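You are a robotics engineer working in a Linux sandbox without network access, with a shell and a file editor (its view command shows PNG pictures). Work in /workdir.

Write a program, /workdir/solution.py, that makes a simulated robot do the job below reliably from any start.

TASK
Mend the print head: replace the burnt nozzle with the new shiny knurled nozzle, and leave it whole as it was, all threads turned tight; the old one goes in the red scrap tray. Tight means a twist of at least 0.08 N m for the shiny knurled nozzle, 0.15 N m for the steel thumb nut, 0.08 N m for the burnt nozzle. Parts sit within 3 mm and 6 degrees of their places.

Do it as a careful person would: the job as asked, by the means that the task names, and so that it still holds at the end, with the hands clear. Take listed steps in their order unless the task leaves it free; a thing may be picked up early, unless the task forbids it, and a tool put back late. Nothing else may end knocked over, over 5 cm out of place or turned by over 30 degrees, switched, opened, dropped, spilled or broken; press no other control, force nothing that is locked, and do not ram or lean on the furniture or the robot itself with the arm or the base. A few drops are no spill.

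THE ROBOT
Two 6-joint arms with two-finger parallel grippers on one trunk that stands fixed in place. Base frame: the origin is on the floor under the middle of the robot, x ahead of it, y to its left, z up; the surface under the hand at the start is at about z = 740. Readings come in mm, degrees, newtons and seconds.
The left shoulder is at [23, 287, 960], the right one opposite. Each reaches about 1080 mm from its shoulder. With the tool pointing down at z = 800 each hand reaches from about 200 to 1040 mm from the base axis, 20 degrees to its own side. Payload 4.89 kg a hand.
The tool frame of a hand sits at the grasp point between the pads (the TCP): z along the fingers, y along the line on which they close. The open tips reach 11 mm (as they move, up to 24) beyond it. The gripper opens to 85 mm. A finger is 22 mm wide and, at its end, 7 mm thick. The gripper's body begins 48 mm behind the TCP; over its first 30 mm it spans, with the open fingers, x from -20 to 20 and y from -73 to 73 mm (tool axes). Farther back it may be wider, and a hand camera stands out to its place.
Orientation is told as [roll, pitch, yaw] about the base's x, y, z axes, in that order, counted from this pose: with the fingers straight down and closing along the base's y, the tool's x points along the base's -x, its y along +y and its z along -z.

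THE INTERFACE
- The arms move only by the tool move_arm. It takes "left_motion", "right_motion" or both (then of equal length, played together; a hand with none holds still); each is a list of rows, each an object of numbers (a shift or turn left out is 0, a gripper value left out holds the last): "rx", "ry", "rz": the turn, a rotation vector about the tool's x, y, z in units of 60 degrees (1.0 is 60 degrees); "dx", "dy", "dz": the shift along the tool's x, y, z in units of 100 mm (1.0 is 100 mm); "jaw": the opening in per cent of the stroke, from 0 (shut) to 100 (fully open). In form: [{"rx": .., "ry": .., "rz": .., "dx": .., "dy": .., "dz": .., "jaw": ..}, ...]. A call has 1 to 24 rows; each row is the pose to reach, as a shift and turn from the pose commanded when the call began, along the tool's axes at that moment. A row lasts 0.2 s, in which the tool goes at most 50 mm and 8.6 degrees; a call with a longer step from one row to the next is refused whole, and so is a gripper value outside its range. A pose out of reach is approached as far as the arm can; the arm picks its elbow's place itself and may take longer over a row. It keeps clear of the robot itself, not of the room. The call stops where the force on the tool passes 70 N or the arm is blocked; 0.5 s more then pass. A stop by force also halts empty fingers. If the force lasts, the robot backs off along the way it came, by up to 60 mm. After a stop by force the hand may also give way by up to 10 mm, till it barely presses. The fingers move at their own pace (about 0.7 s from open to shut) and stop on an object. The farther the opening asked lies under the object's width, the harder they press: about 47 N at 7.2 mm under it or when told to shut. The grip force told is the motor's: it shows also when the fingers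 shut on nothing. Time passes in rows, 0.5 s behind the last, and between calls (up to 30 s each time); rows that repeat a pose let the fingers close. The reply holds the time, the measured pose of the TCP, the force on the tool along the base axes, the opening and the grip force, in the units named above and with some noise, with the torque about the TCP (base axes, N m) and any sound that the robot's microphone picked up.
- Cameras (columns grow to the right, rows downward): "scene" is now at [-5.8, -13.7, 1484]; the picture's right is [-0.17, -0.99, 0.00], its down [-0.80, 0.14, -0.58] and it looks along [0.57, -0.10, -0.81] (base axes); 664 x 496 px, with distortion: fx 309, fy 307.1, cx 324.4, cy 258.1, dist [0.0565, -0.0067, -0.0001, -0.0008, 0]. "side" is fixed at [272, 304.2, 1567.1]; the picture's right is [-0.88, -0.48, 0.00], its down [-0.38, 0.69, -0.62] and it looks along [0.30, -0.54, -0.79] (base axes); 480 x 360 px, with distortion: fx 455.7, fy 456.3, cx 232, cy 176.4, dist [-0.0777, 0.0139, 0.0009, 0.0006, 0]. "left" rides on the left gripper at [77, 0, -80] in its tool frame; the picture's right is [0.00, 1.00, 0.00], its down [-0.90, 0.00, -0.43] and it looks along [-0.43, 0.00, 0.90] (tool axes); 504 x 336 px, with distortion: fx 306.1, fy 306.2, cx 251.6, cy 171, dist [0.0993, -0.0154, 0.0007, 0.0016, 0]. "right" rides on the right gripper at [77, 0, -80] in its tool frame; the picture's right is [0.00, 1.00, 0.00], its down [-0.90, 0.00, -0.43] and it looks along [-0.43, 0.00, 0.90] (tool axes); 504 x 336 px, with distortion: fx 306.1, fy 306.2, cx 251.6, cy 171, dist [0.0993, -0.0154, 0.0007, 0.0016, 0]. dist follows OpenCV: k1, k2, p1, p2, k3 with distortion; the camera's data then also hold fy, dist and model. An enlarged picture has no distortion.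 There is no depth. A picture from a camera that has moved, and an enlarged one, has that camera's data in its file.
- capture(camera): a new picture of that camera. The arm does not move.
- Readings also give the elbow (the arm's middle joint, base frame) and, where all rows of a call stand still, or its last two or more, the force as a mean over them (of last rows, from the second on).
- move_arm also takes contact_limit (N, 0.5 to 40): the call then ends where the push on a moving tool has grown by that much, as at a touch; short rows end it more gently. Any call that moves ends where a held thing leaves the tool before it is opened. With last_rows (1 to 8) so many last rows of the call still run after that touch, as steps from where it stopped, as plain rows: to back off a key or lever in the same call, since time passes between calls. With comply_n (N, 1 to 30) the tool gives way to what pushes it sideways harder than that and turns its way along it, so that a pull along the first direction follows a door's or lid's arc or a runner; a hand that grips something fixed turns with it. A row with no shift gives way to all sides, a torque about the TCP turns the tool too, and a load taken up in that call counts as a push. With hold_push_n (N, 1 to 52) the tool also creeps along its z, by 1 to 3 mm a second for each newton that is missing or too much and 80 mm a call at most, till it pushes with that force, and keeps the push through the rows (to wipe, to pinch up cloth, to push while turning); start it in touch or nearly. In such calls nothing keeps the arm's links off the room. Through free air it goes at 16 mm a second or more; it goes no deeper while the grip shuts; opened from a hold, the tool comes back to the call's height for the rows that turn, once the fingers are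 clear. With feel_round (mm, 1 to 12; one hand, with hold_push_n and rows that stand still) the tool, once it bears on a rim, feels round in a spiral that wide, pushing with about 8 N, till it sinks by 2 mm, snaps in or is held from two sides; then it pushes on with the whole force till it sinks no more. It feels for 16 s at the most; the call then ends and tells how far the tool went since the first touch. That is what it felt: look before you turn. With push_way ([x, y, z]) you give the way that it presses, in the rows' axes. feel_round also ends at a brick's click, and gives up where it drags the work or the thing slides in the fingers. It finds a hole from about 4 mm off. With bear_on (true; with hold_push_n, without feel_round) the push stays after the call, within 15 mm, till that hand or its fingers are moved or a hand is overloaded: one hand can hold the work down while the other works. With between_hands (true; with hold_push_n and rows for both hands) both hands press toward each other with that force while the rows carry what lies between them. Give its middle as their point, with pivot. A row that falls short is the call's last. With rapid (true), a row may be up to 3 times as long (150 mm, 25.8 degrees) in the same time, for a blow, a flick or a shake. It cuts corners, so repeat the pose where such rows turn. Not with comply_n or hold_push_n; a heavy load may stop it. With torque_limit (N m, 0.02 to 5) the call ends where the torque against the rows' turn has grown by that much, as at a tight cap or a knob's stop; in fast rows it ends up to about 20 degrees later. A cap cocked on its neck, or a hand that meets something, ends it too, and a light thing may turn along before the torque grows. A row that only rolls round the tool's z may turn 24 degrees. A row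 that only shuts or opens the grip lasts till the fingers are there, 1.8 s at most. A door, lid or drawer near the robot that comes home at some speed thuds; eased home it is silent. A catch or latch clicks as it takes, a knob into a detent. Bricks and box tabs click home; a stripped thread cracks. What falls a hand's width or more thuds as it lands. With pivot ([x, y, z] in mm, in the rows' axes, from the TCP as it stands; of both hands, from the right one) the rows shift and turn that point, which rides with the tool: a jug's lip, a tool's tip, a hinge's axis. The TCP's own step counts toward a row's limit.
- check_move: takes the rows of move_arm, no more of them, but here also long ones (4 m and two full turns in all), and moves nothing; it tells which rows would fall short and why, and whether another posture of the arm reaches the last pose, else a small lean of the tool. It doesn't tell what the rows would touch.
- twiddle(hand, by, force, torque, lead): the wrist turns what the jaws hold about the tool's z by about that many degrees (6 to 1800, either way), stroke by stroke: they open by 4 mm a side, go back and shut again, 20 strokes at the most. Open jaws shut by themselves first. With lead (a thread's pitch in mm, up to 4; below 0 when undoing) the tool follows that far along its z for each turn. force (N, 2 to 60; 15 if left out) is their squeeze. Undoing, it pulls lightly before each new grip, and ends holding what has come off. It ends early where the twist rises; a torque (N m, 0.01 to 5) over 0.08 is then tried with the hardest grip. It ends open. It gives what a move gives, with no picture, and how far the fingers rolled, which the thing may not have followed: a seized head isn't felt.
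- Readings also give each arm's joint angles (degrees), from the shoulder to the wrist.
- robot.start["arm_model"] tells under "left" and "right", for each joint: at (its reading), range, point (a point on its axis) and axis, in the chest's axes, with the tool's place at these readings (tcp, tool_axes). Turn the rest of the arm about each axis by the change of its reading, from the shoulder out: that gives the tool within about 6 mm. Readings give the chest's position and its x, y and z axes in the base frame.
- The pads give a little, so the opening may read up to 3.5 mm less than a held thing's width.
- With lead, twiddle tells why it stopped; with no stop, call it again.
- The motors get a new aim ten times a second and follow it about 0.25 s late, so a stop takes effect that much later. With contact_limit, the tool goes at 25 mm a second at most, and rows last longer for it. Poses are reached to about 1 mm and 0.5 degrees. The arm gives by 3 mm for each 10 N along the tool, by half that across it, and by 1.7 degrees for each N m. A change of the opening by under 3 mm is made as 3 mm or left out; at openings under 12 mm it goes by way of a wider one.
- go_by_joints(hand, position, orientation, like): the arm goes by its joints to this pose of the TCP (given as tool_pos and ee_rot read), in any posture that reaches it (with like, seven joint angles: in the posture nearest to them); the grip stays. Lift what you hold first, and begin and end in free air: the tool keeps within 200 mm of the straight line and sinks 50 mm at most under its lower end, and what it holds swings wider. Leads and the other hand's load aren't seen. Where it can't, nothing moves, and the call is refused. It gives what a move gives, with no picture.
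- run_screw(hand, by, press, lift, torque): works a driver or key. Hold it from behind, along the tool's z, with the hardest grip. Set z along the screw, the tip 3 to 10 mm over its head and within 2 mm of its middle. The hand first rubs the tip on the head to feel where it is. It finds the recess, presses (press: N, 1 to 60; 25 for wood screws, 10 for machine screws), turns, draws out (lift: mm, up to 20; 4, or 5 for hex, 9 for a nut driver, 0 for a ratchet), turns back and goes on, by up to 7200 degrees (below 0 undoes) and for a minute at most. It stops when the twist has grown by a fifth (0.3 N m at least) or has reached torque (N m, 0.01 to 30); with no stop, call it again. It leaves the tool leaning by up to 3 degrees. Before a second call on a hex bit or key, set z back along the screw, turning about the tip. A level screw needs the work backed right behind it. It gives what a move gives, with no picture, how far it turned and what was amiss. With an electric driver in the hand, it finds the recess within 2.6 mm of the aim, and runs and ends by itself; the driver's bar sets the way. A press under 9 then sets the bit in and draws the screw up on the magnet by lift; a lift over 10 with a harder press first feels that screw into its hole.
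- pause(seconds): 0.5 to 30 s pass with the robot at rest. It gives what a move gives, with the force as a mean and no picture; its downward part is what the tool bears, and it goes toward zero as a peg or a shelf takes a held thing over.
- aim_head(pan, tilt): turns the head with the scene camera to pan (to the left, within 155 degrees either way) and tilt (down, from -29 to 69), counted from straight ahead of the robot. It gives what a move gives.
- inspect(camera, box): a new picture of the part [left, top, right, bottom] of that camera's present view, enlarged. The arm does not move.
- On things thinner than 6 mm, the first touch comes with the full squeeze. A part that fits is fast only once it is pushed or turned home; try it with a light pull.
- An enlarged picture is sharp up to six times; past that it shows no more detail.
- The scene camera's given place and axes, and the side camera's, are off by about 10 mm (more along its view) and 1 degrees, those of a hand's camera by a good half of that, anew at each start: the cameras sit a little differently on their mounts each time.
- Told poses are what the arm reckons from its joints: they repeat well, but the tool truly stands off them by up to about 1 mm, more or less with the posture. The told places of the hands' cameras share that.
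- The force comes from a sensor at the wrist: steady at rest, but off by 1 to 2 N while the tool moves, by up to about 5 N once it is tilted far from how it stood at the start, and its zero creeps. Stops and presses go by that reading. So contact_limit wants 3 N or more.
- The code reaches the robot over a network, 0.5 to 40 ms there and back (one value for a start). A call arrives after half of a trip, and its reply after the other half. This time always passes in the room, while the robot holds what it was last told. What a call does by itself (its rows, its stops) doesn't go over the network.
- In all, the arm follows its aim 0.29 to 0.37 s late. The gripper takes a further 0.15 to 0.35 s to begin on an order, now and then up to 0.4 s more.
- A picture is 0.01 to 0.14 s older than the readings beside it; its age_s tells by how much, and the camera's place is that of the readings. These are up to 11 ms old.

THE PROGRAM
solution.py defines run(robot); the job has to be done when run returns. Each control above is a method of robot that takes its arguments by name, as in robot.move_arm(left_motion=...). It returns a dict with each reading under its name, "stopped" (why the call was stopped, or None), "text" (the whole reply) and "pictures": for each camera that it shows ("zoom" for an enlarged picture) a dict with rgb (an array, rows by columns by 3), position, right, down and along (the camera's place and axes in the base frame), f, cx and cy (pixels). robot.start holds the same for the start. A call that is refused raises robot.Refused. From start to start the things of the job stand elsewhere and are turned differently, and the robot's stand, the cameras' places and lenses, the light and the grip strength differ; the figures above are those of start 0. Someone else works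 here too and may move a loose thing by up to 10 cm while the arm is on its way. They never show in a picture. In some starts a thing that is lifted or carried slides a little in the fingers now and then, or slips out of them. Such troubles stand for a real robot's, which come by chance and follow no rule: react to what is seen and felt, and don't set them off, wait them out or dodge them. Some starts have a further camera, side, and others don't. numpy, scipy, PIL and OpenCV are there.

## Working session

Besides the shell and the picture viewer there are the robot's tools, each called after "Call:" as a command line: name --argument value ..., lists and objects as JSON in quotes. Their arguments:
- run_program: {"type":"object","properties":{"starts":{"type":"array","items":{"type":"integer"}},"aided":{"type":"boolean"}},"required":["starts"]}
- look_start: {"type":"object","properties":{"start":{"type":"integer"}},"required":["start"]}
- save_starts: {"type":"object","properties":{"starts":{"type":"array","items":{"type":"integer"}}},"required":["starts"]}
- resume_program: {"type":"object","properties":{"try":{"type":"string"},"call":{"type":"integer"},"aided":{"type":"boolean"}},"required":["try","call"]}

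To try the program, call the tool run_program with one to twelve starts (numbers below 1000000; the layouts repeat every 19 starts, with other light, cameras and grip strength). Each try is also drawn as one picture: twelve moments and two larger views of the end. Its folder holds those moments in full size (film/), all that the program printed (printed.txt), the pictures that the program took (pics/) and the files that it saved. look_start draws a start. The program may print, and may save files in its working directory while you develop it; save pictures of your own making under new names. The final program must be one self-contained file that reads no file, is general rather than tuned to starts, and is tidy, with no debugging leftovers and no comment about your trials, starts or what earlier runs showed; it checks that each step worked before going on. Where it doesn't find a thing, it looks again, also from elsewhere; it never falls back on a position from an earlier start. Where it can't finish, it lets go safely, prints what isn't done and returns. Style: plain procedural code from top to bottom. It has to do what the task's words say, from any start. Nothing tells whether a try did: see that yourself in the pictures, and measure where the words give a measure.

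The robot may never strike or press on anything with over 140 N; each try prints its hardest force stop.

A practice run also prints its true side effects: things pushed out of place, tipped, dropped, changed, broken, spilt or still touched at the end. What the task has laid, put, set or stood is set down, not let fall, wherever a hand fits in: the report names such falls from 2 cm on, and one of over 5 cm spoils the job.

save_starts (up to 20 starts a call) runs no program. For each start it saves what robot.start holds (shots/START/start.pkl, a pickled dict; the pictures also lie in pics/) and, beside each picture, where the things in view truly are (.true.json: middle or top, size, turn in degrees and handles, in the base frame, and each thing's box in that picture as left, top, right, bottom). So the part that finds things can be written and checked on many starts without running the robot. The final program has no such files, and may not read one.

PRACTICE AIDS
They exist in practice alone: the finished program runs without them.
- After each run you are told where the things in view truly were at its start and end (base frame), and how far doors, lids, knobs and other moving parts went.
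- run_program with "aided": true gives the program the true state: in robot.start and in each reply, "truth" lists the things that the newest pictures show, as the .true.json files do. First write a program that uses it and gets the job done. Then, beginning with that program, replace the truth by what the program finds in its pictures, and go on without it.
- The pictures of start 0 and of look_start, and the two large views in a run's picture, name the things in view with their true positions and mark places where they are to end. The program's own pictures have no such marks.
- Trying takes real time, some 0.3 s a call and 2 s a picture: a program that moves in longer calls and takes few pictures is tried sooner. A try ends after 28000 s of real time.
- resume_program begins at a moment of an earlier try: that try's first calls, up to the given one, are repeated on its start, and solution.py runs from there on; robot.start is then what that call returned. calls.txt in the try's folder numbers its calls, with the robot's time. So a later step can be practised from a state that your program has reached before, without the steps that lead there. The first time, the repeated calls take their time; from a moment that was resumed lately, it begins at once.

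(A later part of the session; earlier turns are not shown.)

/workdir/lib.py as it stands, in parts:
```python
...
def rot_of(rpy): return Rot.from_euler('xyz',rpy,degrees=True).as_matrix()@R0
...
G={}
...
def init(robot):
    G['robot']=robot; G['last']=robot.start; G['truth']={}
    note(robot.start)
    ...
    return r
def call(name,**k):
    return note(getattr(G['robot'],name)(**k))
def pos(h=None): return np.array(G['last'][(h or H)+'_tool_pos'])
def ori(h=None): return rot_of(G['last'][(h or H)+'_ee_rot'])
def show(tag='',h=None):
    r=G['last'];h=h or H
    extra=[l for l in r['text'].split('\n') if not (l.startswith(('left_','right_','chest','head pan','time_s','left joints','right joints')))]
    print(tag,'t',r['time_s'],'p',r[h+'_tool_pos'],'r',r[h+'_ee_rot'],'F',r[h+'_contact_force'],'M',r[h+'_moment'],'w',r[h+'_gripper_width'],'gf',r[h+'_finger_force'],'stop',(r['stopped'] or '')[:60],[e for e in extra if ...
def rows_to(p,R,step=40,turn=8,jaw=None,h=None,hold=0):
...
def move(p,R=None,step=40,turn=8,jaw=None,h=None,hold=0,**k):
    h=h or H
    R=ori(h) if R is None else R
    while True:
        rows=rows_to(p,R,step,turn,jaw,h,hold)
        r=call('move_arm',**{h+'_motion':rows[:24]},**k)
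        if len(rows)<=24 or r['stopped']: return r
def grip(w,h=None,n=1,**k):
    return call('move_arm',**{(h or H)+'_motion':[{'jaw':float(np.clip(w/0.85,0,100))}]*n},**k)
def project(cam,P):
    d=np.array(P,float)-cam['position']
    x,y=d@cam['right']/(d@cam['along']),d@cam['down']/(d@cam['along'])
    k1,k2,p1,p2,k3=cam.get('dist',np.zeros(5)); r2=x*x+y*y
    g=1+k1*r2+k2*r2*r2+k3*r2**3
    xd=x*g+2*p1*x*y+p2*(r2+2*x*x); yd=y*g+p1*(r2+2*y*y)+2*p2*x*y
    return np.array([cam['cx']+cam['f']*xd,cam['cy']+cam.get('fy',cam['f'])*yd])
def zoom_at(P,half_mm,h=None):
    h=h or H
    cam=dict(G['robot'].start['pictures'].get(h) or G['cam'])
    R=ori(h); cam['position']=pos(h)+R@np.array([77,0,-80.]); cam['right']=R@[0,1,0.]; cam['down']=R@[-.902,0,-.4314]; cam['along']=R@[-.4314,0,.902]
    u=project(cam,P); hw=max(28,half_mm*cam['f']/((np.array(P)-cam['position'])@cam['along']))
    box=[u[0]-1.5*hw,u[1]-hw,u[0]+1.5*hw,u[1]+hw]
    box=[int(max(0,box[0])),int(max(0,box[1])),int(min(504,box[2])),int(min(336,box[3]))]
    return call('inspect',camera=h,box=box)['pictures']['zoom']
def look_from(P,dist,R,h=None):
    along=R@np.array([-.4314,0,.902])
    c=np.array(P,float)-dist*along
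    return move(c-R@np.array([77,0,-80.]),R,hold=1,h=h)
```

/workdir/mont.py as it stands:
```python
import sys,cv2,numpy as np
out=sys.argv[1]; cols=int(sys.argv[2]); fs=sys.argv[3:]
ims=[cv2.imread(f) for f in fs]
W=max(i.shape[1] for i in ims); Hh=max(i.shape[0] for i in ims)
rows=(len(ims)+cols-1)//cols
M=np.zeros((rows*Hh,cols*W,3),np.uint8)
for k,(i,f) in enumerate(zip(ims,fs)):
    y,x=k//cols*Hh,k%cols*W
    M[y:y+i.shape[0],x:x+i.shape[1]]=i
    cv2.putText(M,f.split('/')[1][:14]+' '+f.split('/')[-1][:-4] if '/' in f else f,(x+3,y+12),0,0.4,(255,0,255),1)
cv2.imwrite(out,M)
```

View /workdir/m.png

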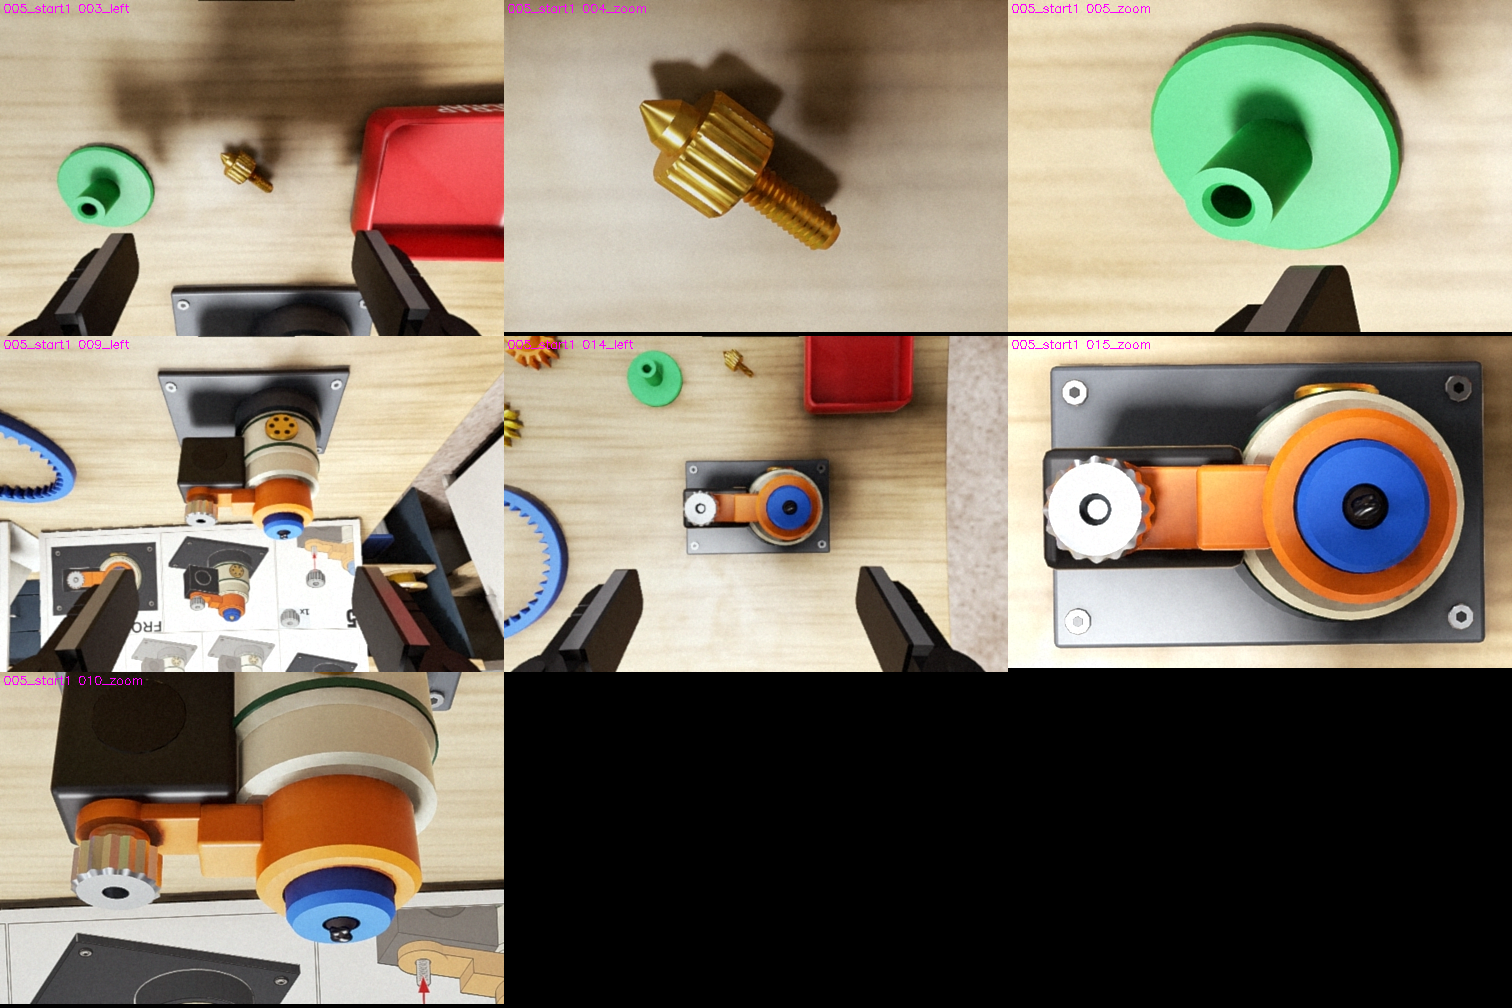

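```bash
cd /workdir; cat > m2.py <<'E'
import pickle,cv2,numpy as np,json
from lib import project
tiles=[]
for s in range(19):
    st=pickle.load(open(f'shots/{s}/start.pkl','rb'))
    T={t['name']:t for t in json.load(open(f'shots/{s}/pics/000_scene.true.json'))['things']}
    c=st['pictures']['scene']
    u=project(c,np.array(T['silicone sock']['centre'])-[0,40,80]).astype(int)
    im=cv2.copyMakeBorder(c['rgb'],200,200,200,200,0)[u[1]+200-80:u[1]+200+80,u[0]+200-100:u[0]+200+100]
    im=cv2.resize(im,None,fx=1.9,fy=1.9,interpolation=cv2.INTER_CUBIC)[:,:,::-1].copy()
    cv2.putText(im,str(s),(3,15),0,0.6,(255,0,255),2)
    tiles.append(im)
tiles.append(tiles[0]*0)
cv2.imwrite('m.png',np.vstack([np.hstack(tiles[i*4:i*4+4]) for i in range(5)]))
E
python3 m2.py
```

```text
(no output)
```

View /workdir/m.png

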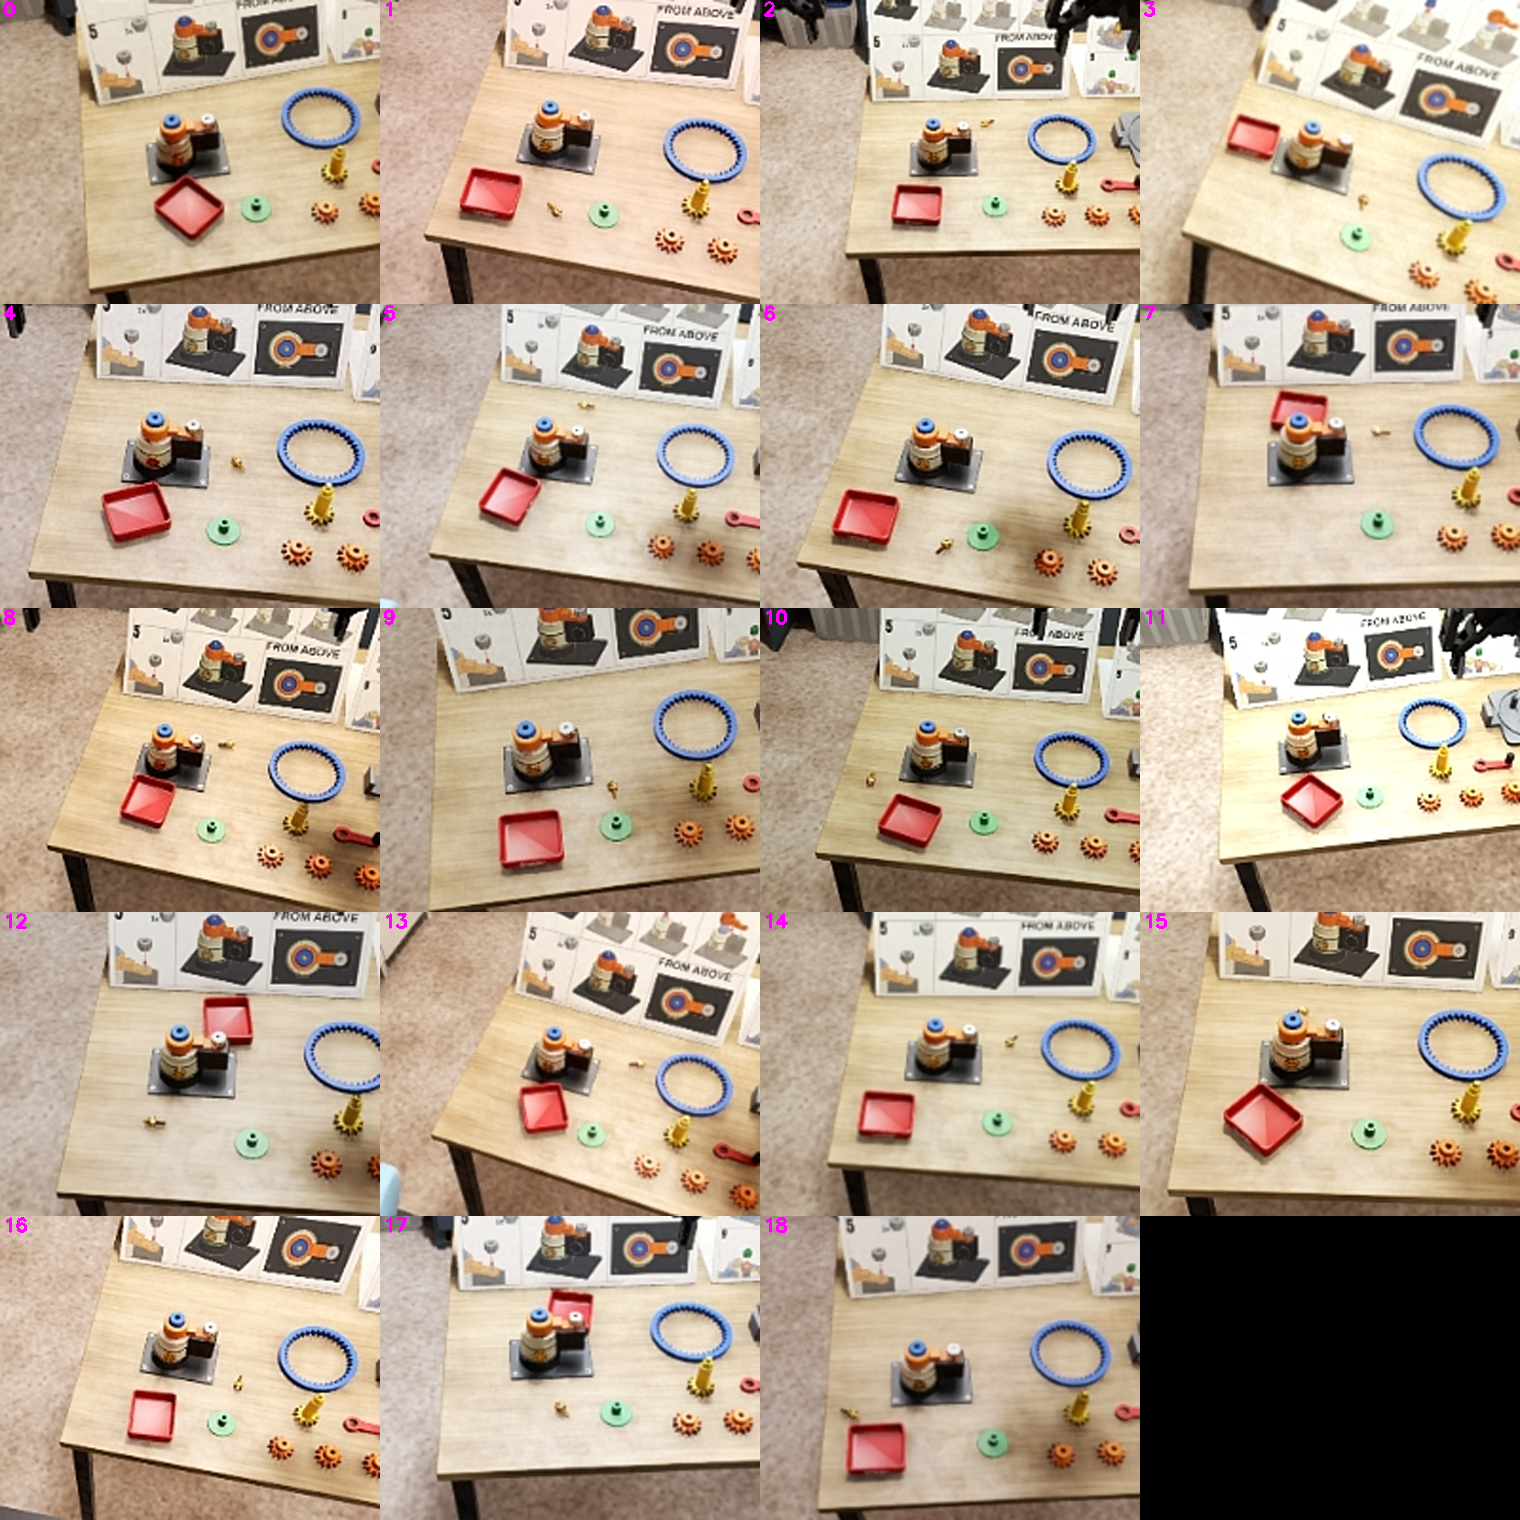

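```bash
cd /workdir; cat > exp.py <<'E'
def tr(*names):
    for n in names:
        t=G['truth'].get(n); print('   TRUTH',n,t and (t['centre'],t['yaw'],t['tilt'],t['foot_top_z']))
def run(robot):
    init(robot)
    R=rot_of([0,0,-90])
    move([615,59,950],R,jaw=32); show('a')
    move([615,59,865],R); show('a')
    move([615,59,826.5+23.6],R,step=5,hold=1); show('a')
    call('capture',camera='left'); zoom_at([615,59,828],30)
    grip(18,n=2); show('grip')
    zoom_at([615,59,828],30)
    call('twiddle',hand='left',by=-360,force=30,lead=-1.0); show('tw')
    call('capture',camera='left'); tr('steel thumb nut')
    call('twiddle',hand='left',by=-1800,force=20,lead=-1.0); show('tw')
    call('capture',camera='left'); tr('steel thumb nut')
E
cat lib.py exp.py > solution.py
```

```text
(no output)
```

Call:
run_program --starts '[1]' --aided true

```text
start 1: the program ran to its end; ended at 110 s after 11 calls; force stops 0; side effects: none; picture: runs/006_start1/film.png
truly, at the start (base frame, mm): cooling duct middle [615.0, 90.0, 824.0], turned -90.0 degrees; shiny knurled nozzle middle [489.0, 79.0, 747.0], turned 51.0 degrees; silicone sock middle [615.0, 113.0, 831.0], turned -90.0 degrees; steel thumb nut middle [615.0, 59.0, 826.0], turned -90.0 degrees; burnt nozzle middle [615.0, 113.0, 831.0], turned -90.0 degrees; red scrap tray top [495.0, 180.0, 744.0], turned -90.0 degrees; sun gear middle [542.0, -130.0, 776.0], turned -90.0 degrees; planet gear middle [473.0, -170.0, 751.0], turned -79.0 degrees; planet gear middle [473.0, -95.0, 751.0], turned -90.0 degrees; hand crank middle [540.0, -227.0, 757.0], turned -94.0 degrees; ring gear middle [660.0, -140.0, 746.0], turned -90.0 degrees; planet gear middle [473.0, -245.0, 751.0],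 turned -68.0 degrees; nozzle stand middle [500.0, 5.0, 752.0], turned -90.0 degrees; scrap tray middle [495.0, 180.0, 752.0], turned -90.0 degrees; gearbox base middle [655.0, -326.0, 769.0], turned -90.0 degrees
truly, at the end (base frame, mm): cooling duct middle [615.0, 90.0, 824.0], turned -90.0 degrees; shiny knurled nozzle middle [489.0, 79.0, 747.0], turned 51.0 degrees; silicone sock middle [615.0, 113.0, 831.0], turned -90.0 degrees; steel thumb nut middle [615.0, 59.0, 830.0], turned 130.0 degrees; burnt nozzle middle [615.0, 113.0, 831.0], turned -90.0 degrees; red scrap tray top [495.0, 180.0, 744.0], turned -90.0 degrees; nozzle stand middle [500.0, 5.0, 752.0], turned -90.0 degrees; scrap tray middle [495.0, 180.0, 752.0], turned -90.0 degrees; sun gear middle [542.0, -130.0, 776.0], turned -90.0 degrees; ring gear middle [660.0, -140.0, 746.0], turned -90.0 degrees; planet gear middle [473.0, -95.0, 751.0], turned -90.0 degrees; print head leaflet middle [898.0, 26.0, 873.0], turned -87.0 degrees; planet gear middle [473.0, -170.0, 751.0], turned -79.0 degrees; hand crank middle [540.0, -227.0, 757.0], turned -94.0 degrees; planet gear middle [473.0, -245.0, 751.0], turned -68.0 degrees; gearbox base middle [655.0, -326.0, 769.0], turned -90.0 degrees
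a t 3.1 p [614.0, 58.8, 950.2] r [-0.1, 0.2, -90.1] F [-0.1, 0.4, 0.1] M [-0.07, 0.0, -0.01] w 32.0 gf 0.1 stop  []
a t 4.4 p [615.5, 59.0, 865.5] r [0.0, -0.1, -90.0] F [-0.1, 0.0, 0.4] M [0.01, -0.01, 0.01] w 32.0 gf 0.1 stop  []
a t 6.0 p [614.8, 59.0, 849.7] r [0.0, -0.1, -90.0] F [-0.1, 0.0, 0.3] M [0.0, -0.01, 0.02] w 32.0 gf 0.0 stop  []
grip t 7.5 p [614.5, 59.0, 849.8] r [-0.1, -0.1, -90.0] F [0.5, -0.1, 0.4] M [-0.06, -0.01, 0.01] w 22.1 gf 16.8 stop  []
tw t 33.4 p [614.7, 59.8, 850.8] r [-0.2, -0.1, 89.9] F [-0.1, -0.2, -0.3] M [0.04, -0.02, 0.01] w 32.8 gf 0.2 stop  ['fingers rolled: -360.0', 'strokes: 3']
   TRUTH steel thumb nut ([615.0, 59.0, 827.0], -90.0, 0, [820.0, 835.0])
tw t 109.5 p [614.9, 59.4, 853.4] r [0.7, -0.6, 129.5] F [0.1, 0.2, -0.3] M [-0.01, 0.03, 0.0] w 32.8 gf 0.0 stop  ['fingers rolled: -940.0', 'strokes: 6']
   TRUTH steel thumb nut ([615.0, 59.0, 830.0], 130.0, 0, [823.0, 838.0])
```

```bash
cd /workdir; cat >> lib.py <<'E'
def tr(*names):
    for n in names:
        t=G['truth'].get(n); print('   TRUTH',n,t and (t['centre'],t['yaw'],t['tilt'],t['foot_top_z']))
CAM1={'f':306.1,'fy':306.2,'cx':251.6,'cy':171.0}
E
sed -i "s/cam=dict(G\['robot'\].start\['pictures'\].get(h) or G\['cam'\])/cam=dict(G['robot'].start['pictures'].get(h) or G.get('cam') or call('capture',camera=h)['pictures'][h]); G['cam']=cam/" lib.py
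cat > exp.py <<'E'
def run(robot):
    init(robot)
    for i in range(4):
        r=call('twiddle',hand='left',by=-1800,force=20,lead=-1.0); show('tw')
        call('capture',camera='left'); tr('steel thumb nut')
        if r['left_gripper_width']<25: break
    print(r.keys())
    move(pos()+[0,0,30],step=5); show('up')
    call('capture',camera='left'); tr('steel thumb nut')
    zoom_at(pos()-[0,0,24],30)
E
cat lib.py exp.py > solution.py; cat runs/006_start1/calls.txt
```

```text
1 3.1 s move_arm
2 4.4 s move_arm
3 6.0 s move_arm
4 6.0 s capture
5 6.0 s inspect
6 7.5 s move_arm
7 7.5 s inspect
8 33.4 s twiddle
9 33.4 s capture
10 109.5 s twiddle
11 109.5 s capture
```

Call:
resume_program --try "runs/006_start1" --call 10 --aided true

```text
start 1: the program ran to its end; ended at 192 s after 8 calls; force stops 0; side effects: ph nut is still touched; picture: runs/007_start1/film.png
truly, at the start (base frame, mm): cooling duct middle [615.0, 90.0, 824.0], turned -90.0 degrees; shiny knurled nozzle middle [489.0, 79.0, 747.0], turned 51.0 degrees; silicone sock middle [615.0, 113.0, 831.0], turned -90.0 degrees; steel thumb nut middle [615.0, 59.0, 826.0], turned -90.0 degrees; burnt nozzle middle [615.0, 113.0, 831.0], turned -90.0 degrees; red scrap tray top [495.0, 180.0, 744.0], turned -90.0 degrees; sun gear middle [542.0, -130.0, 776.0], turned -90.0 degrees; planet gear middle [473.0, -170.0, 751.0], turned -79.0 degrees; planet gear middle [473.0, -95.0, 751.0], turned -90.0 degrees; hand crank middle [540.0, -227.0, 757.0], turned -94.0 degrees; ring gear middle [660.0, -140.0, 746.0], turned -90.0 degrees; planet gear middle [473.0, -245.0, 751.0], turned -68.0 degrees; nozzle stand middle [500.0, 5.0, 752.0], turned -90.0 degrees; scrap tray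 middle [495.0, 180.0, 752.0], turned -90.0 degrees; gearbox base middle [655.0, -326.0, 769.0], turned -90.0 degrees
truly, at the end (base frame, mm): cooling duct middle [615.0, 90.0, 824.0], turned -90.0 degrees; shiny knurled nozzle middle [489.0, 79.0, 747.0], turned 51.0 degrees; silicone sock middle [615.0, 113.0, 831.0], turned -90.0 degrees; steel thumb nut middle [615.0, 59.0, 868.0], turned -50.0 degrees; red scrap tray top [495.0, 180.0, 744.0], turned -90.0 degrees; nozzle stand middle [500.0, 5.0, 752.0], turned -90.0 degrees; scrap tray middle [495.0, 180.0, 752.0], turned -90.0 degrees; sun gear middle [542.0, -130.0, 776.0], turned -90.0 degrees; ring gear middle [660.0, -140.0, 746.0], turned -90.0 degrees; planet gear middle [473.0, -95.0, 751.0], turned -90.0 degrees; print head leaflet middle [898.0, 26.0, 873.0], turned -87.0 degrees; planet gear middle [473.0, -170.0, 751.0], turned -79.0 degrees; hand crank middle [540.0, -227.0, 757.0], turned -94.0 degrees; planet gear middle [473.0, -245.0, 751.0], turned -68.0 degrees; gearbox base middle [655.0, -326.0, 769.0], turned -90.0 degrees
tw t 171.6 p [614.6, 59.3, 854.8] r [0.4, 0.0, 129.2] F [-0.2, 0.0, -0.5] M [0.03, -0.03, 0.0] w 32.8 gf 0.0 stop  ['fingers rolled: -720.0', 'strokes: 5']
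   TRUTH steel thumb nut ([615.0, 59.0, 832.0], 130.0, 0, [825.0, 840.0])
tw t 189.7 p [614.7, 59.2, 860.5] r [0.4, 0.0, 129.3] F [-0.4, 0.2, -0.4] M [-0.01, -0.05, 0.0] w 22.1 gf 43.1 stop it has come off its thread and is still held ['fingers rolled: -180.0', 'strokes: 2', 'stopped: it has come off its thread and is still held']
   TRUTH steel thumb nut ([615.0, 59.0, 837.0], -50.0, 0, [830.0, 845.0])
dict_keys(['stopped', 'text', 'time_s', 'left_tool_pos', 'left_ee_rot', 'left_contact_force', 'left_moment', 'left_gripper_width', 'left_finger_force', 'left_joint angles', 'left_elbow', 'right_tool_pos', 'right_ee_rot', 'right_contact_force', 'right_moment', 'right_gripper_width', 'right_finger_force', 'right_joint angles', 'right_elbow', 'chest position', 'chest axes', 'head pan, tilt', 'fingers rolled', 'strokes', 'truth', 'pictures'])
up t 191.8 p [614.5, 59.2, 890.6] r [0.4, 0.0, 129.3] F [-0.6, 0.2, -0.8] M [-0.01, -0.08, -0.02] w 22.1 gf 42.9 stop  []
   TRUTH steel thumb nut ([615.0, 59.0, 868.0], -50.0, 0, [860.0, 875.0])
```

```bash
cd /workdir; cat > exp.py <<'E'
def setdown(xy,z,R,w):
    move([pos()[0],pos()[1],910]); move([xy[0],xy[1],910],R); move([xy[0],xy[1],z+8]); show('above')
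    move([xy[0],xy[1],z-8],step=1.5,contact_limit=4); show('down')
    grip(w); show('open'); move([xy[0],xy[1],910])
def views(tag):
    look_from([615,90,820],170,rot_of([0,-35,0])); zoom_at([615,90,820],34)
    move([590,90,950]); look_from([615,90,820],170,rot_of([0,25,0])); zoom_at([615,90,820],34)
    move([615,90,950],rot_of([0,0,0]))
def run(robot):
    init(robot)
    R=rot_of([0,0,-90])
    setdown([560,-30],740+7.5+23.8,rot_of([0,0,0]),34)
    call('capture',camera='left'); tr('steel thumb nut')
    move([615,113,910],R,jaw=54)
    move([615,113,820+22],R,step=10); show('at duct')
    grip(36,n=2); show('grip')
    call('capture',camera='left');
    move([615,113,850],R,step=2,contact_limit=25); show('lift')
    move([615,113,885],R,step=4,contact_limit=25); show('lift')
    call('capture',camera='left'); tr('cooling duct','silicone sock')
    setdown([610,220],740+6+22,rot_of([0,0,-90]),54)
    call('capture',camera='left'); tr('cooling duct')
    views('')
    move([615,113,910],R,jaw=42)
    move([615,113,826+23.3],R,step=10); show('at sock')
    grip(26,n=2); show('grip')
    call('capture',camera='left');
    for i in range(6):
        move(pos()+[0,0,3],R,step=1.5); show('lift')
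    move([615,113,885],R,step=4,contact_limit=25); show('lift')
    call('capture',camera='left'); tr('silicone sock')
    setdown([420,100],740+8+23.3,rot_of([0,0,-90]),42)
    views('')
E
cat lib.py exp.py > solution.py; cat runs/007_start1/calls.txt | tail -4
```

```text
15 191.8 s move_arm
16 191.8 s capture
17 191.8 s capture
18 191.8 s inspect
```

Call:
resume_program --try "runs/007_start1" --call 15 --aided true

```text
start 1: the program did not end by itself; ended at 25577 s after 24004 calls; force stops 0; side effects: ph nut is still touched; picture: runs/008_start1/film.png
truly, at the start (base frame, mm): cooling duct middle [615.0, 90.0, 824.0], turned -90.0 degrees; shiny knurled nozzle middle [489.0, 79.0, 747.0], turned 51.0 degrees; silicone sock middle [615.0, 113.0, 831.0], turned -90.0 degrees; steel thumb nut middle [615.0, 59.0, 826.0], turned -90.0 degrees; burnt nozzle middle [615.0, 113.0, 831.0], turned -90.0 degrees; red scrap tray top [495.0, 180.0, 744.0], turned -90.0 degrees; sun gear middle [542.0, -130.0, 776.0], turned -90.0 degrees; planet gear middle [473.0, -170.0, 751.0], turned -79.0 degrees; planet gear middle [473.0, -95.0, 751.0], turned -90.0 degrees; hand crank middle [540.0, -227.0, 757.0], turned -94.0 degrees; ring gear middle [660.0, -140.0, 746.0], turned -90.0 degrees; planet gear middle [473.0, -245.0, 751.0], turned -68.0 degrees; nozzle stand middle [500.0, 5.0, 752.0], turned -90.0 degrees; scrap tray middle [495.0, 180.0, 752.0], turned -90.0 degrees; gearbox base middle [655.0, -326.0, 769.0], turned -90.0 degrees
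truly, at the end (base frame, mm): cooling duct middle [615.0, 90.0, 824.0], turned -90.0 degrees; shiny knurled nozzle middle [489.0, 79.0, 747.0], turned 51.0 degrees; silicone sock middle [615.0, 113.0, 831.0], turned -90.0 degrees; steel thumb nut middle [566.0, -23.0, 884.0], turned -153.0 degrees; red scrap tray top [495.0, 180.0, 744.0], turned -90.0 degrees; nozzle stand middle [500.0, 5.0, 752.0], turned -90.0 degrees; sun gear middle [542.0, -130.0, 776.0], turned -90.0 degrees; planet gear middle [473.0, -95.0, 751.0], turned -90.0 degrees; ring gear middle [660.0, -140.0, 746.0], turned -90.0 degrees; planet gear middle [473.0, -170.0, 751.0], turned -79.0 degrees; hand crank middle [540.0, -227.0, 757.0], turned -94.0 degrees; scrap tray middle [495.0, 180.0, 752.0], turned -90.0 degrees; planet gear middle [473.0, -245.0, 751.0], turned -68.0 degrees; print head leaflet middle [898.0, 26.0, 873.0], turned -87.0 degrees; gearbox base middle [655.0, -326.0, 769.0], turned -90.0 degrees; shaft cap middle [540.0, -400.0, 747.0], turned 90.0 degrees
above t 197.4 p [565.8, -22.8, 907.3] r [-0.1, 0.2, 12.1] F [-0.2, 0.2, -0.2] M [-0.01, -0.03, 0.0] w 22.1 gf 43.8 stop  ['left hand out of reach, approached as far as the arm can: row 1 (row 1: the arm would meet the other arm; short by 30.0 mm and 0.0 degrees)']
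```

```bash
cd /workdir; python3 - <<'E'
s=open('lib.py').read()
s=s.replace("""    while True:
        rows=rows_to(p,R,step,turn,jaw,h,hold)
        r=call('move_arm',**{h+'_motion':rows[:24]},**k)
        if len(rows)<=24 or r['stopped']: return r
""","""    rows=rows_to(p,R,step,turn,jaw,h,hold)
    for _ in range(len(rows)//24+2):
        r=call('move_arm',**{h+'_motion':rows[:24]},**k)
        if 'out of reach' in r['text']:
            show('REACH'); raise RuntimeError('out of reach')
        if len(rows)<=24 or r['stopped']: return r
        rows=rows_to(p,R,step,turn,jaw,h,hold)
    return r
""")
s=s.replace("def call(name,**k):\n","def call(name,**k):\n    G['n']=G.get('n',0)+1\n    if G['n']>900: raise RuntimeError('too many calls')\n")
open('lib.py','w').write(s)
s=open('exp.py').read()
s=s.replace("    R=rot_of([0,0,-90])\n    setdown([560","    R=rot_of([0,0,-90])\n    move([450,-600,1100],h='right'); show('park','right')\n    setdown([560")
open('exp.py','w').write(s)
E
cat lib.py exp.py > solution.py; rm -rf runs/008_start1/pics
```

```text
(no output)
```

Call:
resume_program --try "runs/007_start1" --call 15 --aided true

```text
start 1: the program ran to its end; ended at 266 s after 53 calls; force stops 0; side effects: none; picture: runs/009_start1/film.png
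truly, at the start (base frame, mm): cooling duct middle [615.0, 90.0, 824.0], turned -90.0 degrees; shiny knurled nozzle middle [489.0, 79.0, 747.0], turned 51.0 degrees; silicone sock middle [615.0, 113.0, 831.0], turned -90.0 degrees; steel thumb nut middle [615.0, 59.0, 826.0], turned -90.0 degrees; burnt nozzle middle [615.0, 113.0, 831.0], turned -90.0 degrees; red scrap tray top [495.0, 180.0, 744.0], turned -90.0 degrees; sun gear middle [542.0, -130.0, 776.0], turned -90.0 degrees; planet gear middle [473.0, -170.0, 751.0], turned -79.0 degrees; planet gear middle [473.0, -95.0, 751.0], turned -90.0 degrees; hand crank middle [540.0, -227.0, 757.0], turned -94.0 degrees; ring gear middle [660.0, -140.0, 746.0], turned -90.0 degrees; planet gear middle [473.0, -245.0, 751.0], turned -68.0 degrees; nozzle stand middle [500.0, 5.0, 752.0], turned -90.0 degrees; scrap tray middle [495.0, 180.0, 752.0], turned -90.0 degrees; gearbox base middle [655.0, -326.0, 769.0], turned -90.0 degrees
truly, at the end (base frame, mm): cooling duct middle [611.0, 198.0, 754.0], turned -90.0 degrees; shiny knurled nozzle middle [489.0, 79.0, 747.0], turned 51.0 degrees; silicone sock middle [615.0, 113.0, 831.0], turned -90.0 degrees; steel thumb nut middle [561.0, -30.0, 747.0], turned -179.0 degrees; burnt nozzle middle [615.0, 113.0, 831.0], turned -90.0 degrees; red scrap tray top [495.0, 180.0, 744.0], turned -90.0 degrees; nozzle stand middle [500.0, 5.0, 752.0], turned -90.0 degrees; scrap tray middle [495.0, 180.0, 752.0], turned -90.0 degrees; sun gear middle [542.0, -130.0, 776.0], turned -90.0 degrees; planet gear middle [473.0, -95.0, 751.0], turned -90.0 degrees; print head leaflet middle [898.0, 26.0, 873.0], turned -87.0 degrees; ring gear middle [660.0, -140.0, 746.0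], turned -90.0 degrees; planet gear middle [473.0, -170.0, 751.0], turned -79.0 degrees; skate bearing middle [470.0, -483.0, 755.0], turned -90.0 degrees; bearing stand middle [470.0, -510.0, 748.0], turned -90.0 degrees; brass thumb nut middle [545.0, -525.0, 748.0], turned 90.0 degrees
6.9 stop  []
lift t 214.6 p [614.8, 113.0, 850.2] r [0.0, 0.1, -90.1] F [-0.3, 0.1, -0.8] M [-0.01, -0.05, 0.0] w 40.0 gf 17.1 stop  []
lift t 217.0 p [615.2, 112.9, 885.0] r [0.0, 0.1, -90.1] F [-0.4, 0.1, -0.7] M [0.01, -0.05, 0.0] w 40.0 gf 17.4 stop  []
   TRUTH cooling duct ([616.0, 91.0, 867.0], -90.0, 0, [857.0, 878.0])
   TRUTH silicone sock ([615.0, 113.0, 831.0], -90.0, 0, [818.0, 843.0])
above t 220.6 p [609.9, 220.0, 775.8] r [0.2, -0.3, -89.7] F [-0.2, 0.1, 0.2] M [0.01, -0.02, 0.0] w 40.0 gf 16.9 stop  []
down t 222.6 p [610.2, 220.4, 769.6] r [0.1, -0.4, -89.6] F [0.2, 0.0, 0.7] M [-0.04, 0.01, 0.01] w 40.0 gf 16.8 stop stopped in row 7 (left hand): the force on the tool changed  []
open t 223.8 p [610.1, 220.4, 769.6] r [0.1, -0.4, -89.6] F [-0.1, 0.0, 0.2] M [0.01, 0.0, 0.0] w 54.4 gf 0.1 stop  []
   TRUTH cooling duct ([611.0, 198.0, 754.0], -90.0, 4, [740.0, 767.0])
at sock t 238.4 p [615.6, 112.8, 850.1] r [-0.1, -0.1, -90.0] F [-0.2, -0.1, 0.4] M [0.04, -0.03, 0.0] w 42.4 gf 0.0 stop  []
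grip t 239.9 p [615.0, 112.9, 849.9] r [0.1, 0.0, -90.0] F [-2.3, 0.7, 0.1] M [-0.06, 0.0, 0.0] w 26.4 gf 1.0 stop  []
lift t 241.0 p [614.9, 113.1, 852.2] r [0.1, 0.0, -90.1] F [-3.3, -0.1, -2.3] M [-0.02, -0.02, 0.01] w 26.9 gf 1.1 stop  []
lift t 242.0 p [614.8, 113.1, 855.4] r [0.2, 0.0, -90.0] F [-1.3, 0.0, -1.6] M [0.01, 0.0, -0.01] w 26.4 gf 0.4 stop  []
lift t 243.1 p [614.6, 113.2, 858.7] r [-0.3, -0.1, -90.0] F [-0.1, -0.2, -0.7] M [0.03, -0.02, 0.0] w 26.4 gf 0.2 stop  []
lift t 244.1 p [614.9, 113.2, 860.9] r [0.1, 0.0, -90.0] F [-2.9, 0.0, -2.4] M [-0.01, 0.0, -0.01] w 26.9 gf 0.7 stop  []
lift t 245.2 p [615.0, 113.3, 865.0] r [0.2, 0.0, -90.0] F [-0.3, 0.2, -0.3] M [-0.02, -0.05, -0.03] w 26.4 gf 0.1 stop  []
lift t 246.3 p [614.9, 113.1, 868.0] r [-0.3, -0.1, -90.0] F [0.3, 0.5, -0.4] M [-0.06, 0.05, -0.01] w 26.4 gf 0.0 stop  []
lift t 247.9 p [615.8, 113.3, 884.8] r [0.1, 0.4, -90.0] F [-0.1, 0.0, -0.4] M [0.01, -0.01, -0.03] w 26.4 gf 0.2 stop  []
   TRUTH silicone sock ([615.0, 113.0, 831.0], -90.0, 0, [818.0, 843.0])
above t 251.9 p [419.8, 99.8, 779.6] r [-0.2, 0.2, -90.0] F [0.0, 0.1, 0.6] M [0.01, -0.01, 0.0] w 26.4 gf 0.2 stop  []
down t 255.0 p [420.1, 100.0, 763.6] r [-0.1, 0.2, -90.0] F [0.1, 0.2, 0.7] M [-0.03, 0.01, 0.0] w 26.4 gf 0.0 stop stopped in row 11 (left hand): the force on the tool changed []
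open t 256.2 p [420.1, 100.0, 763.6] r [-0.1, 0.2, -90.0] F [-0.3, -0.1, 0.5] M [0.03, -0.05, 0.0] w 42.4 gf 0.1 stop  []
```

```bash
cd /workdir; head -12 runs/009_start1/printed.txt | cut -c1-200; ls runs/009_start1/pics/*.png; cat runs/009_start1/calls.txt | tr '\n' ';'; python3 mont.py m.png 3 $(ls runs/009_start1/pics/*.png | tail -11 | head -9)
```

```text
park t 194.8 p [449.8, -600.1, 1099.8] r [0.1, 0.0, -0.1] F [-0.4, -0.3, 0.1] M [0.03, -0.05, -0.01] w 85.1 gf 0.1 stop  []
above t 201.4 p [560.2, -29.7, 779.0] r [0.0, 0.1, 0.0] F [-0.2, 0.3, -0.2] M [-0.03, -0.03, 0.0] w 22.1 gf 44.1 stop  []
down t 203.8 p [560.0, -29.8, 770.4] r [0.0, 0.1, -0.1] F [-0.4, 0.0, 0.8] M [0.02, -0.07, 0.01] w 22.1 gf 44.0 stop stopped in row 9 (left hand): the force on the tool changed  []
open t 205.0 p [560.0, -29.8, 770.4] r [0.0, 0.1, -0.1] F [-0.1, 0.3, 0.0] M [-0.01, -0.02, 0.01] w 33.6 gf 0.1 stop  []
   TRUTH steel thumb nut ([561.0, -30.0, 747.0], -179.0, 0, [740.0, 755.0])
at duct t 211.6 p [615.0, 112.9, 842.4] r [0.0, 0.1, -90.1] F [-0.3, -0.2, 0.7] M [0.04, -0.04, 0.01] w 53.6 gf 0.0 stop  []
grip t 213.1 p [614.9, 112.9, 842.4] r [0.0, 0.1, -90.1] F [0.0, 0.1, 0.5] M [0.0, 0.0, 0.0] w 40.0 gf 16.9 stop  []
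lift t 214.6 p [614.8, 113.0, 850.2] r [0.0, 0.1, -90.1] F [-0.3, 0.1, -0.8] M [-0.01, -0.05, 0.0] w 40.0 gf 17.1 stop  []
lift t 217.0 p [615.2, 112.9, 885.0] r [0.0, 0.1, -90.1] F [-0.4, 0.1, -0.7] M [0.01, -0.05, 0.0] w 40.0 gf 17.4 stop  []
   TRUTH cooling duct ([616.0, 91.0, 867.0], -90.0, 0, [857.0, 878.0])
   TRUTH silicone sock ([615.0, 113.0, 831.0], -90.0, 0, [818.0, 843.0])
above t 220.6 p [609.9, 220.0, 775.8] r [0.2, -0.3, -89.7] F [-0.2, 0.1, 0.2] M [0.01, -0.02, 0.0] w 40.0 gf 16.9 stop  []
runs/009_start1/pics/030_left.png
runs/009_start1/pics/035_left.png
runs/009_start1/pics/038_left.png
runs/009_start1/pics/046_left.png
runs/009_start1/pics/048_left.png
runs/009_start1/pics/049_zoom.png
runs/009_start1/pics/052_zoom.png
runs/009_start1/pics/058_left.png
runs/009_start1/pics/066_left.png
runs/009_start1/pics/075_zoom.png
runs/009_start1/pics/079_zoom.png
1 3.1 s move_arm;2 4.4 s move_arm;3 6.0 s move_arm;4 6.0 s capture;5 6.0 s inspect;6 7.5 s move_arm;7 7.5 s inspect;8 33.4 s twiddle;9 33.4 s capture;10 109.5 s twiddle;11 171.6 s twiddle;12 171.6 s capture;13 189.7 s twiddle;14 189.7 s capture;15 191.8 s move_arm;16 194.8 s move_arm;17 195.7 s move_arm;18 199.8 s move_arm;19 201.4 s move_arm;20 203.8 s move_arm;21 205.0 s move_arm;22 206.5 s move_arm;23 206.5 s capture;24 209.6 s move_arm;25 211.6 s move_arm;26 213.1 s move_arm;27 213.1 s capture;28 214.6 s move_arm;29 217.0 s move_arm;30 217.0 s capture;31 217.9 s move_arm;32 219.1 s move_arm;33 220.6 s move_arm;34 222.6 s move_arm;35 223.8 s move_arm;36 225.3 s move_arm;37 225.3 s capture;38 228.5 s move_arm;39 228.5 s capture;40 228.6 s inspect;41 229.6 s move_arm;42 232.1 s move_arm;43 232.1 s inspect;44 233.5 s move_arm;45 236.6 s move_arm;46 238.4 s move_arm;47 239.9 s move_arm;48 239.9 s capture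;49 241.0 s move_arm;50 242.0 s move_arm;51 243.1 s move_arm;52 244.1 s move_arm;53 245.2 s move_arm;54 246.3 s move_arm;55 247.9 s move_arm;56 247.9 s capture;57 248.8 s move_arm;58 250.4 s move_arm;59 251.9 s move_arm;60 255.0 s move_arm;61 256.2 s move_arm;62 257.7 s move_arm;63 260.9 s move_arm;64 260.9 s inspect;65 262.0 s move_arm;66 264.5 s move_arm;67 264.5 s inspect;68 265.9 s move_arm;
```

View /workdir/m.png

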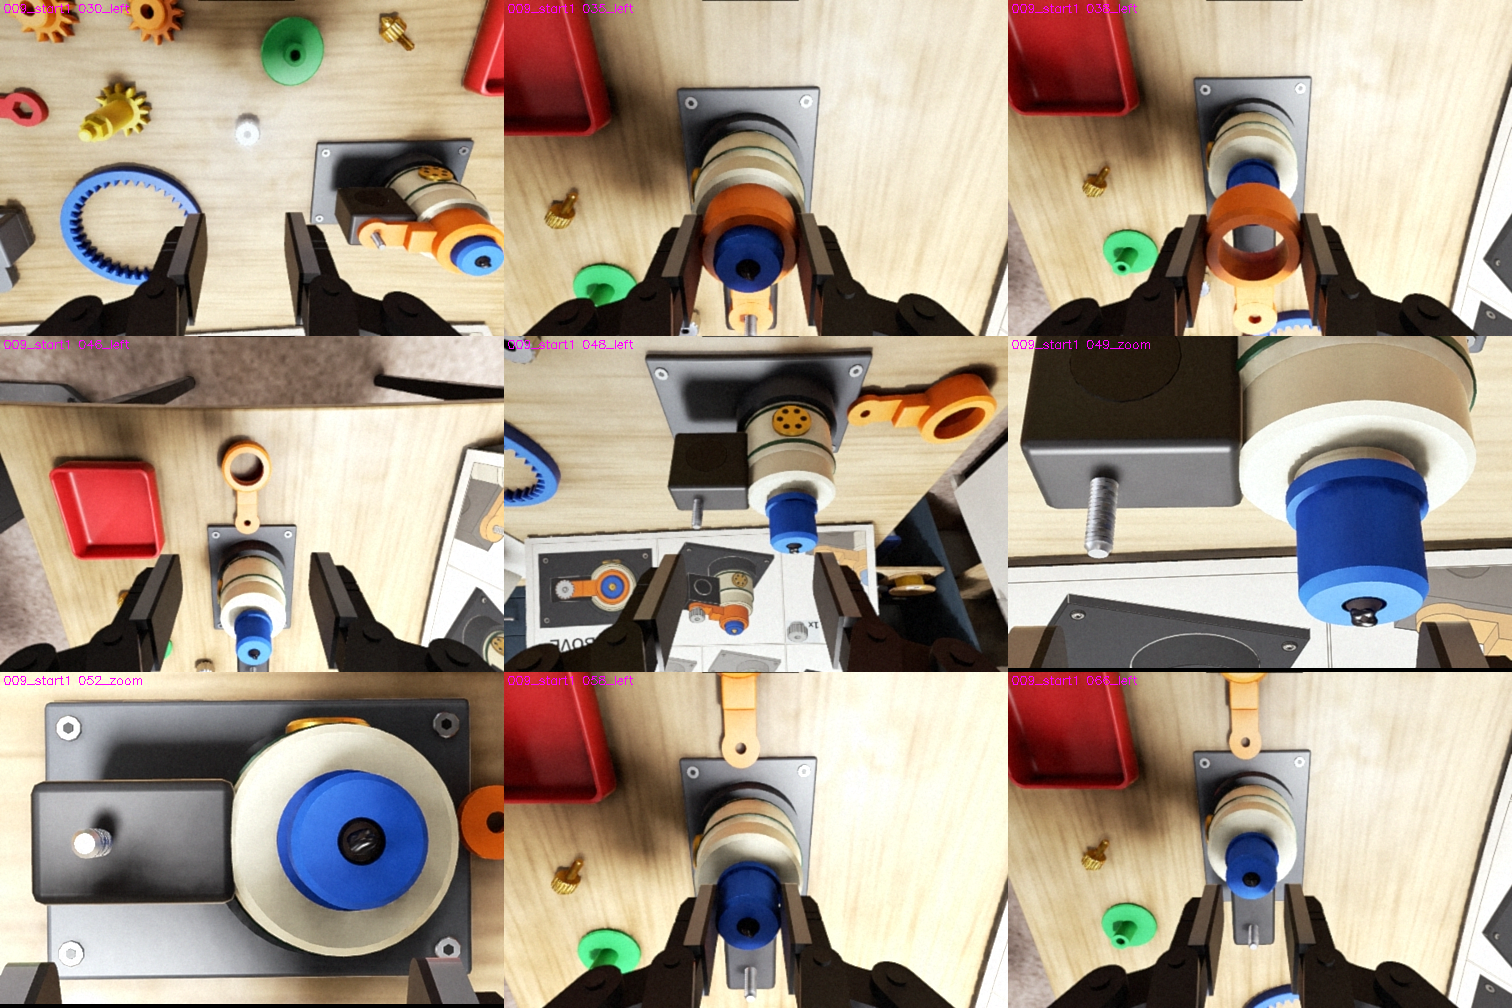

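```bash
cd /workdir; python3 - <<'E'
s=open('exp.py').read()
i=s.index('def run(')
s=s[:i]+'''def run(robot):
    init(robot)
    R=rot_of([0,0,-90])
    grip(22,n=2); show('grip')
    for i in range(6):
        move(pos()+[0,0,3],R,step=1.5); show('lift')
    move([615,113,885],R,step=4,contact_limit=25); show('lift')
    call('capture',camera='left'); tr('silicone sock')
    setdown([420,100],740+8+23.3,rot_of([0,0,-90]),42)
    call('capture',camera='left'); tr('silicone sock')
    move([520,100,950])
    views('')
    move([615,113,910],R,jaw=26)
    move([615,113,830+23.8],R,step=10); show('at nozzle')
    grip(10,n=2); show('grip')
    call('capture',camera='left');
    for i in range(6):
        r=call('twiddle',hand='left',by=-1800,force=20,lead=-1.0); show('tw')
        call('capture',camera='left'); tr('burnt nozzle')
        if r['left_gripper_width']<18: break
    move(pos()+[0,0,30],step=5); show('up')
    call('capture',camera='left'); tr('burnt nozzle')
    zoom_at(pos()-[0,0,24],30)
    move([495,180,910],rot_of([0,0,0]));  move([495,180,800])
    move([495,180,760],step=2,contact_limit=4); show('down')
    grip(30); show('open'); move([495,180,910])
    call('capture',camera='left'); tr('burnt nozzle')
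    move([520,100,950])
    views('')
'''
open('exp.py','w').write(s)
E
cat lib.py exp.py > solution.py
```

```text
(no output)
```

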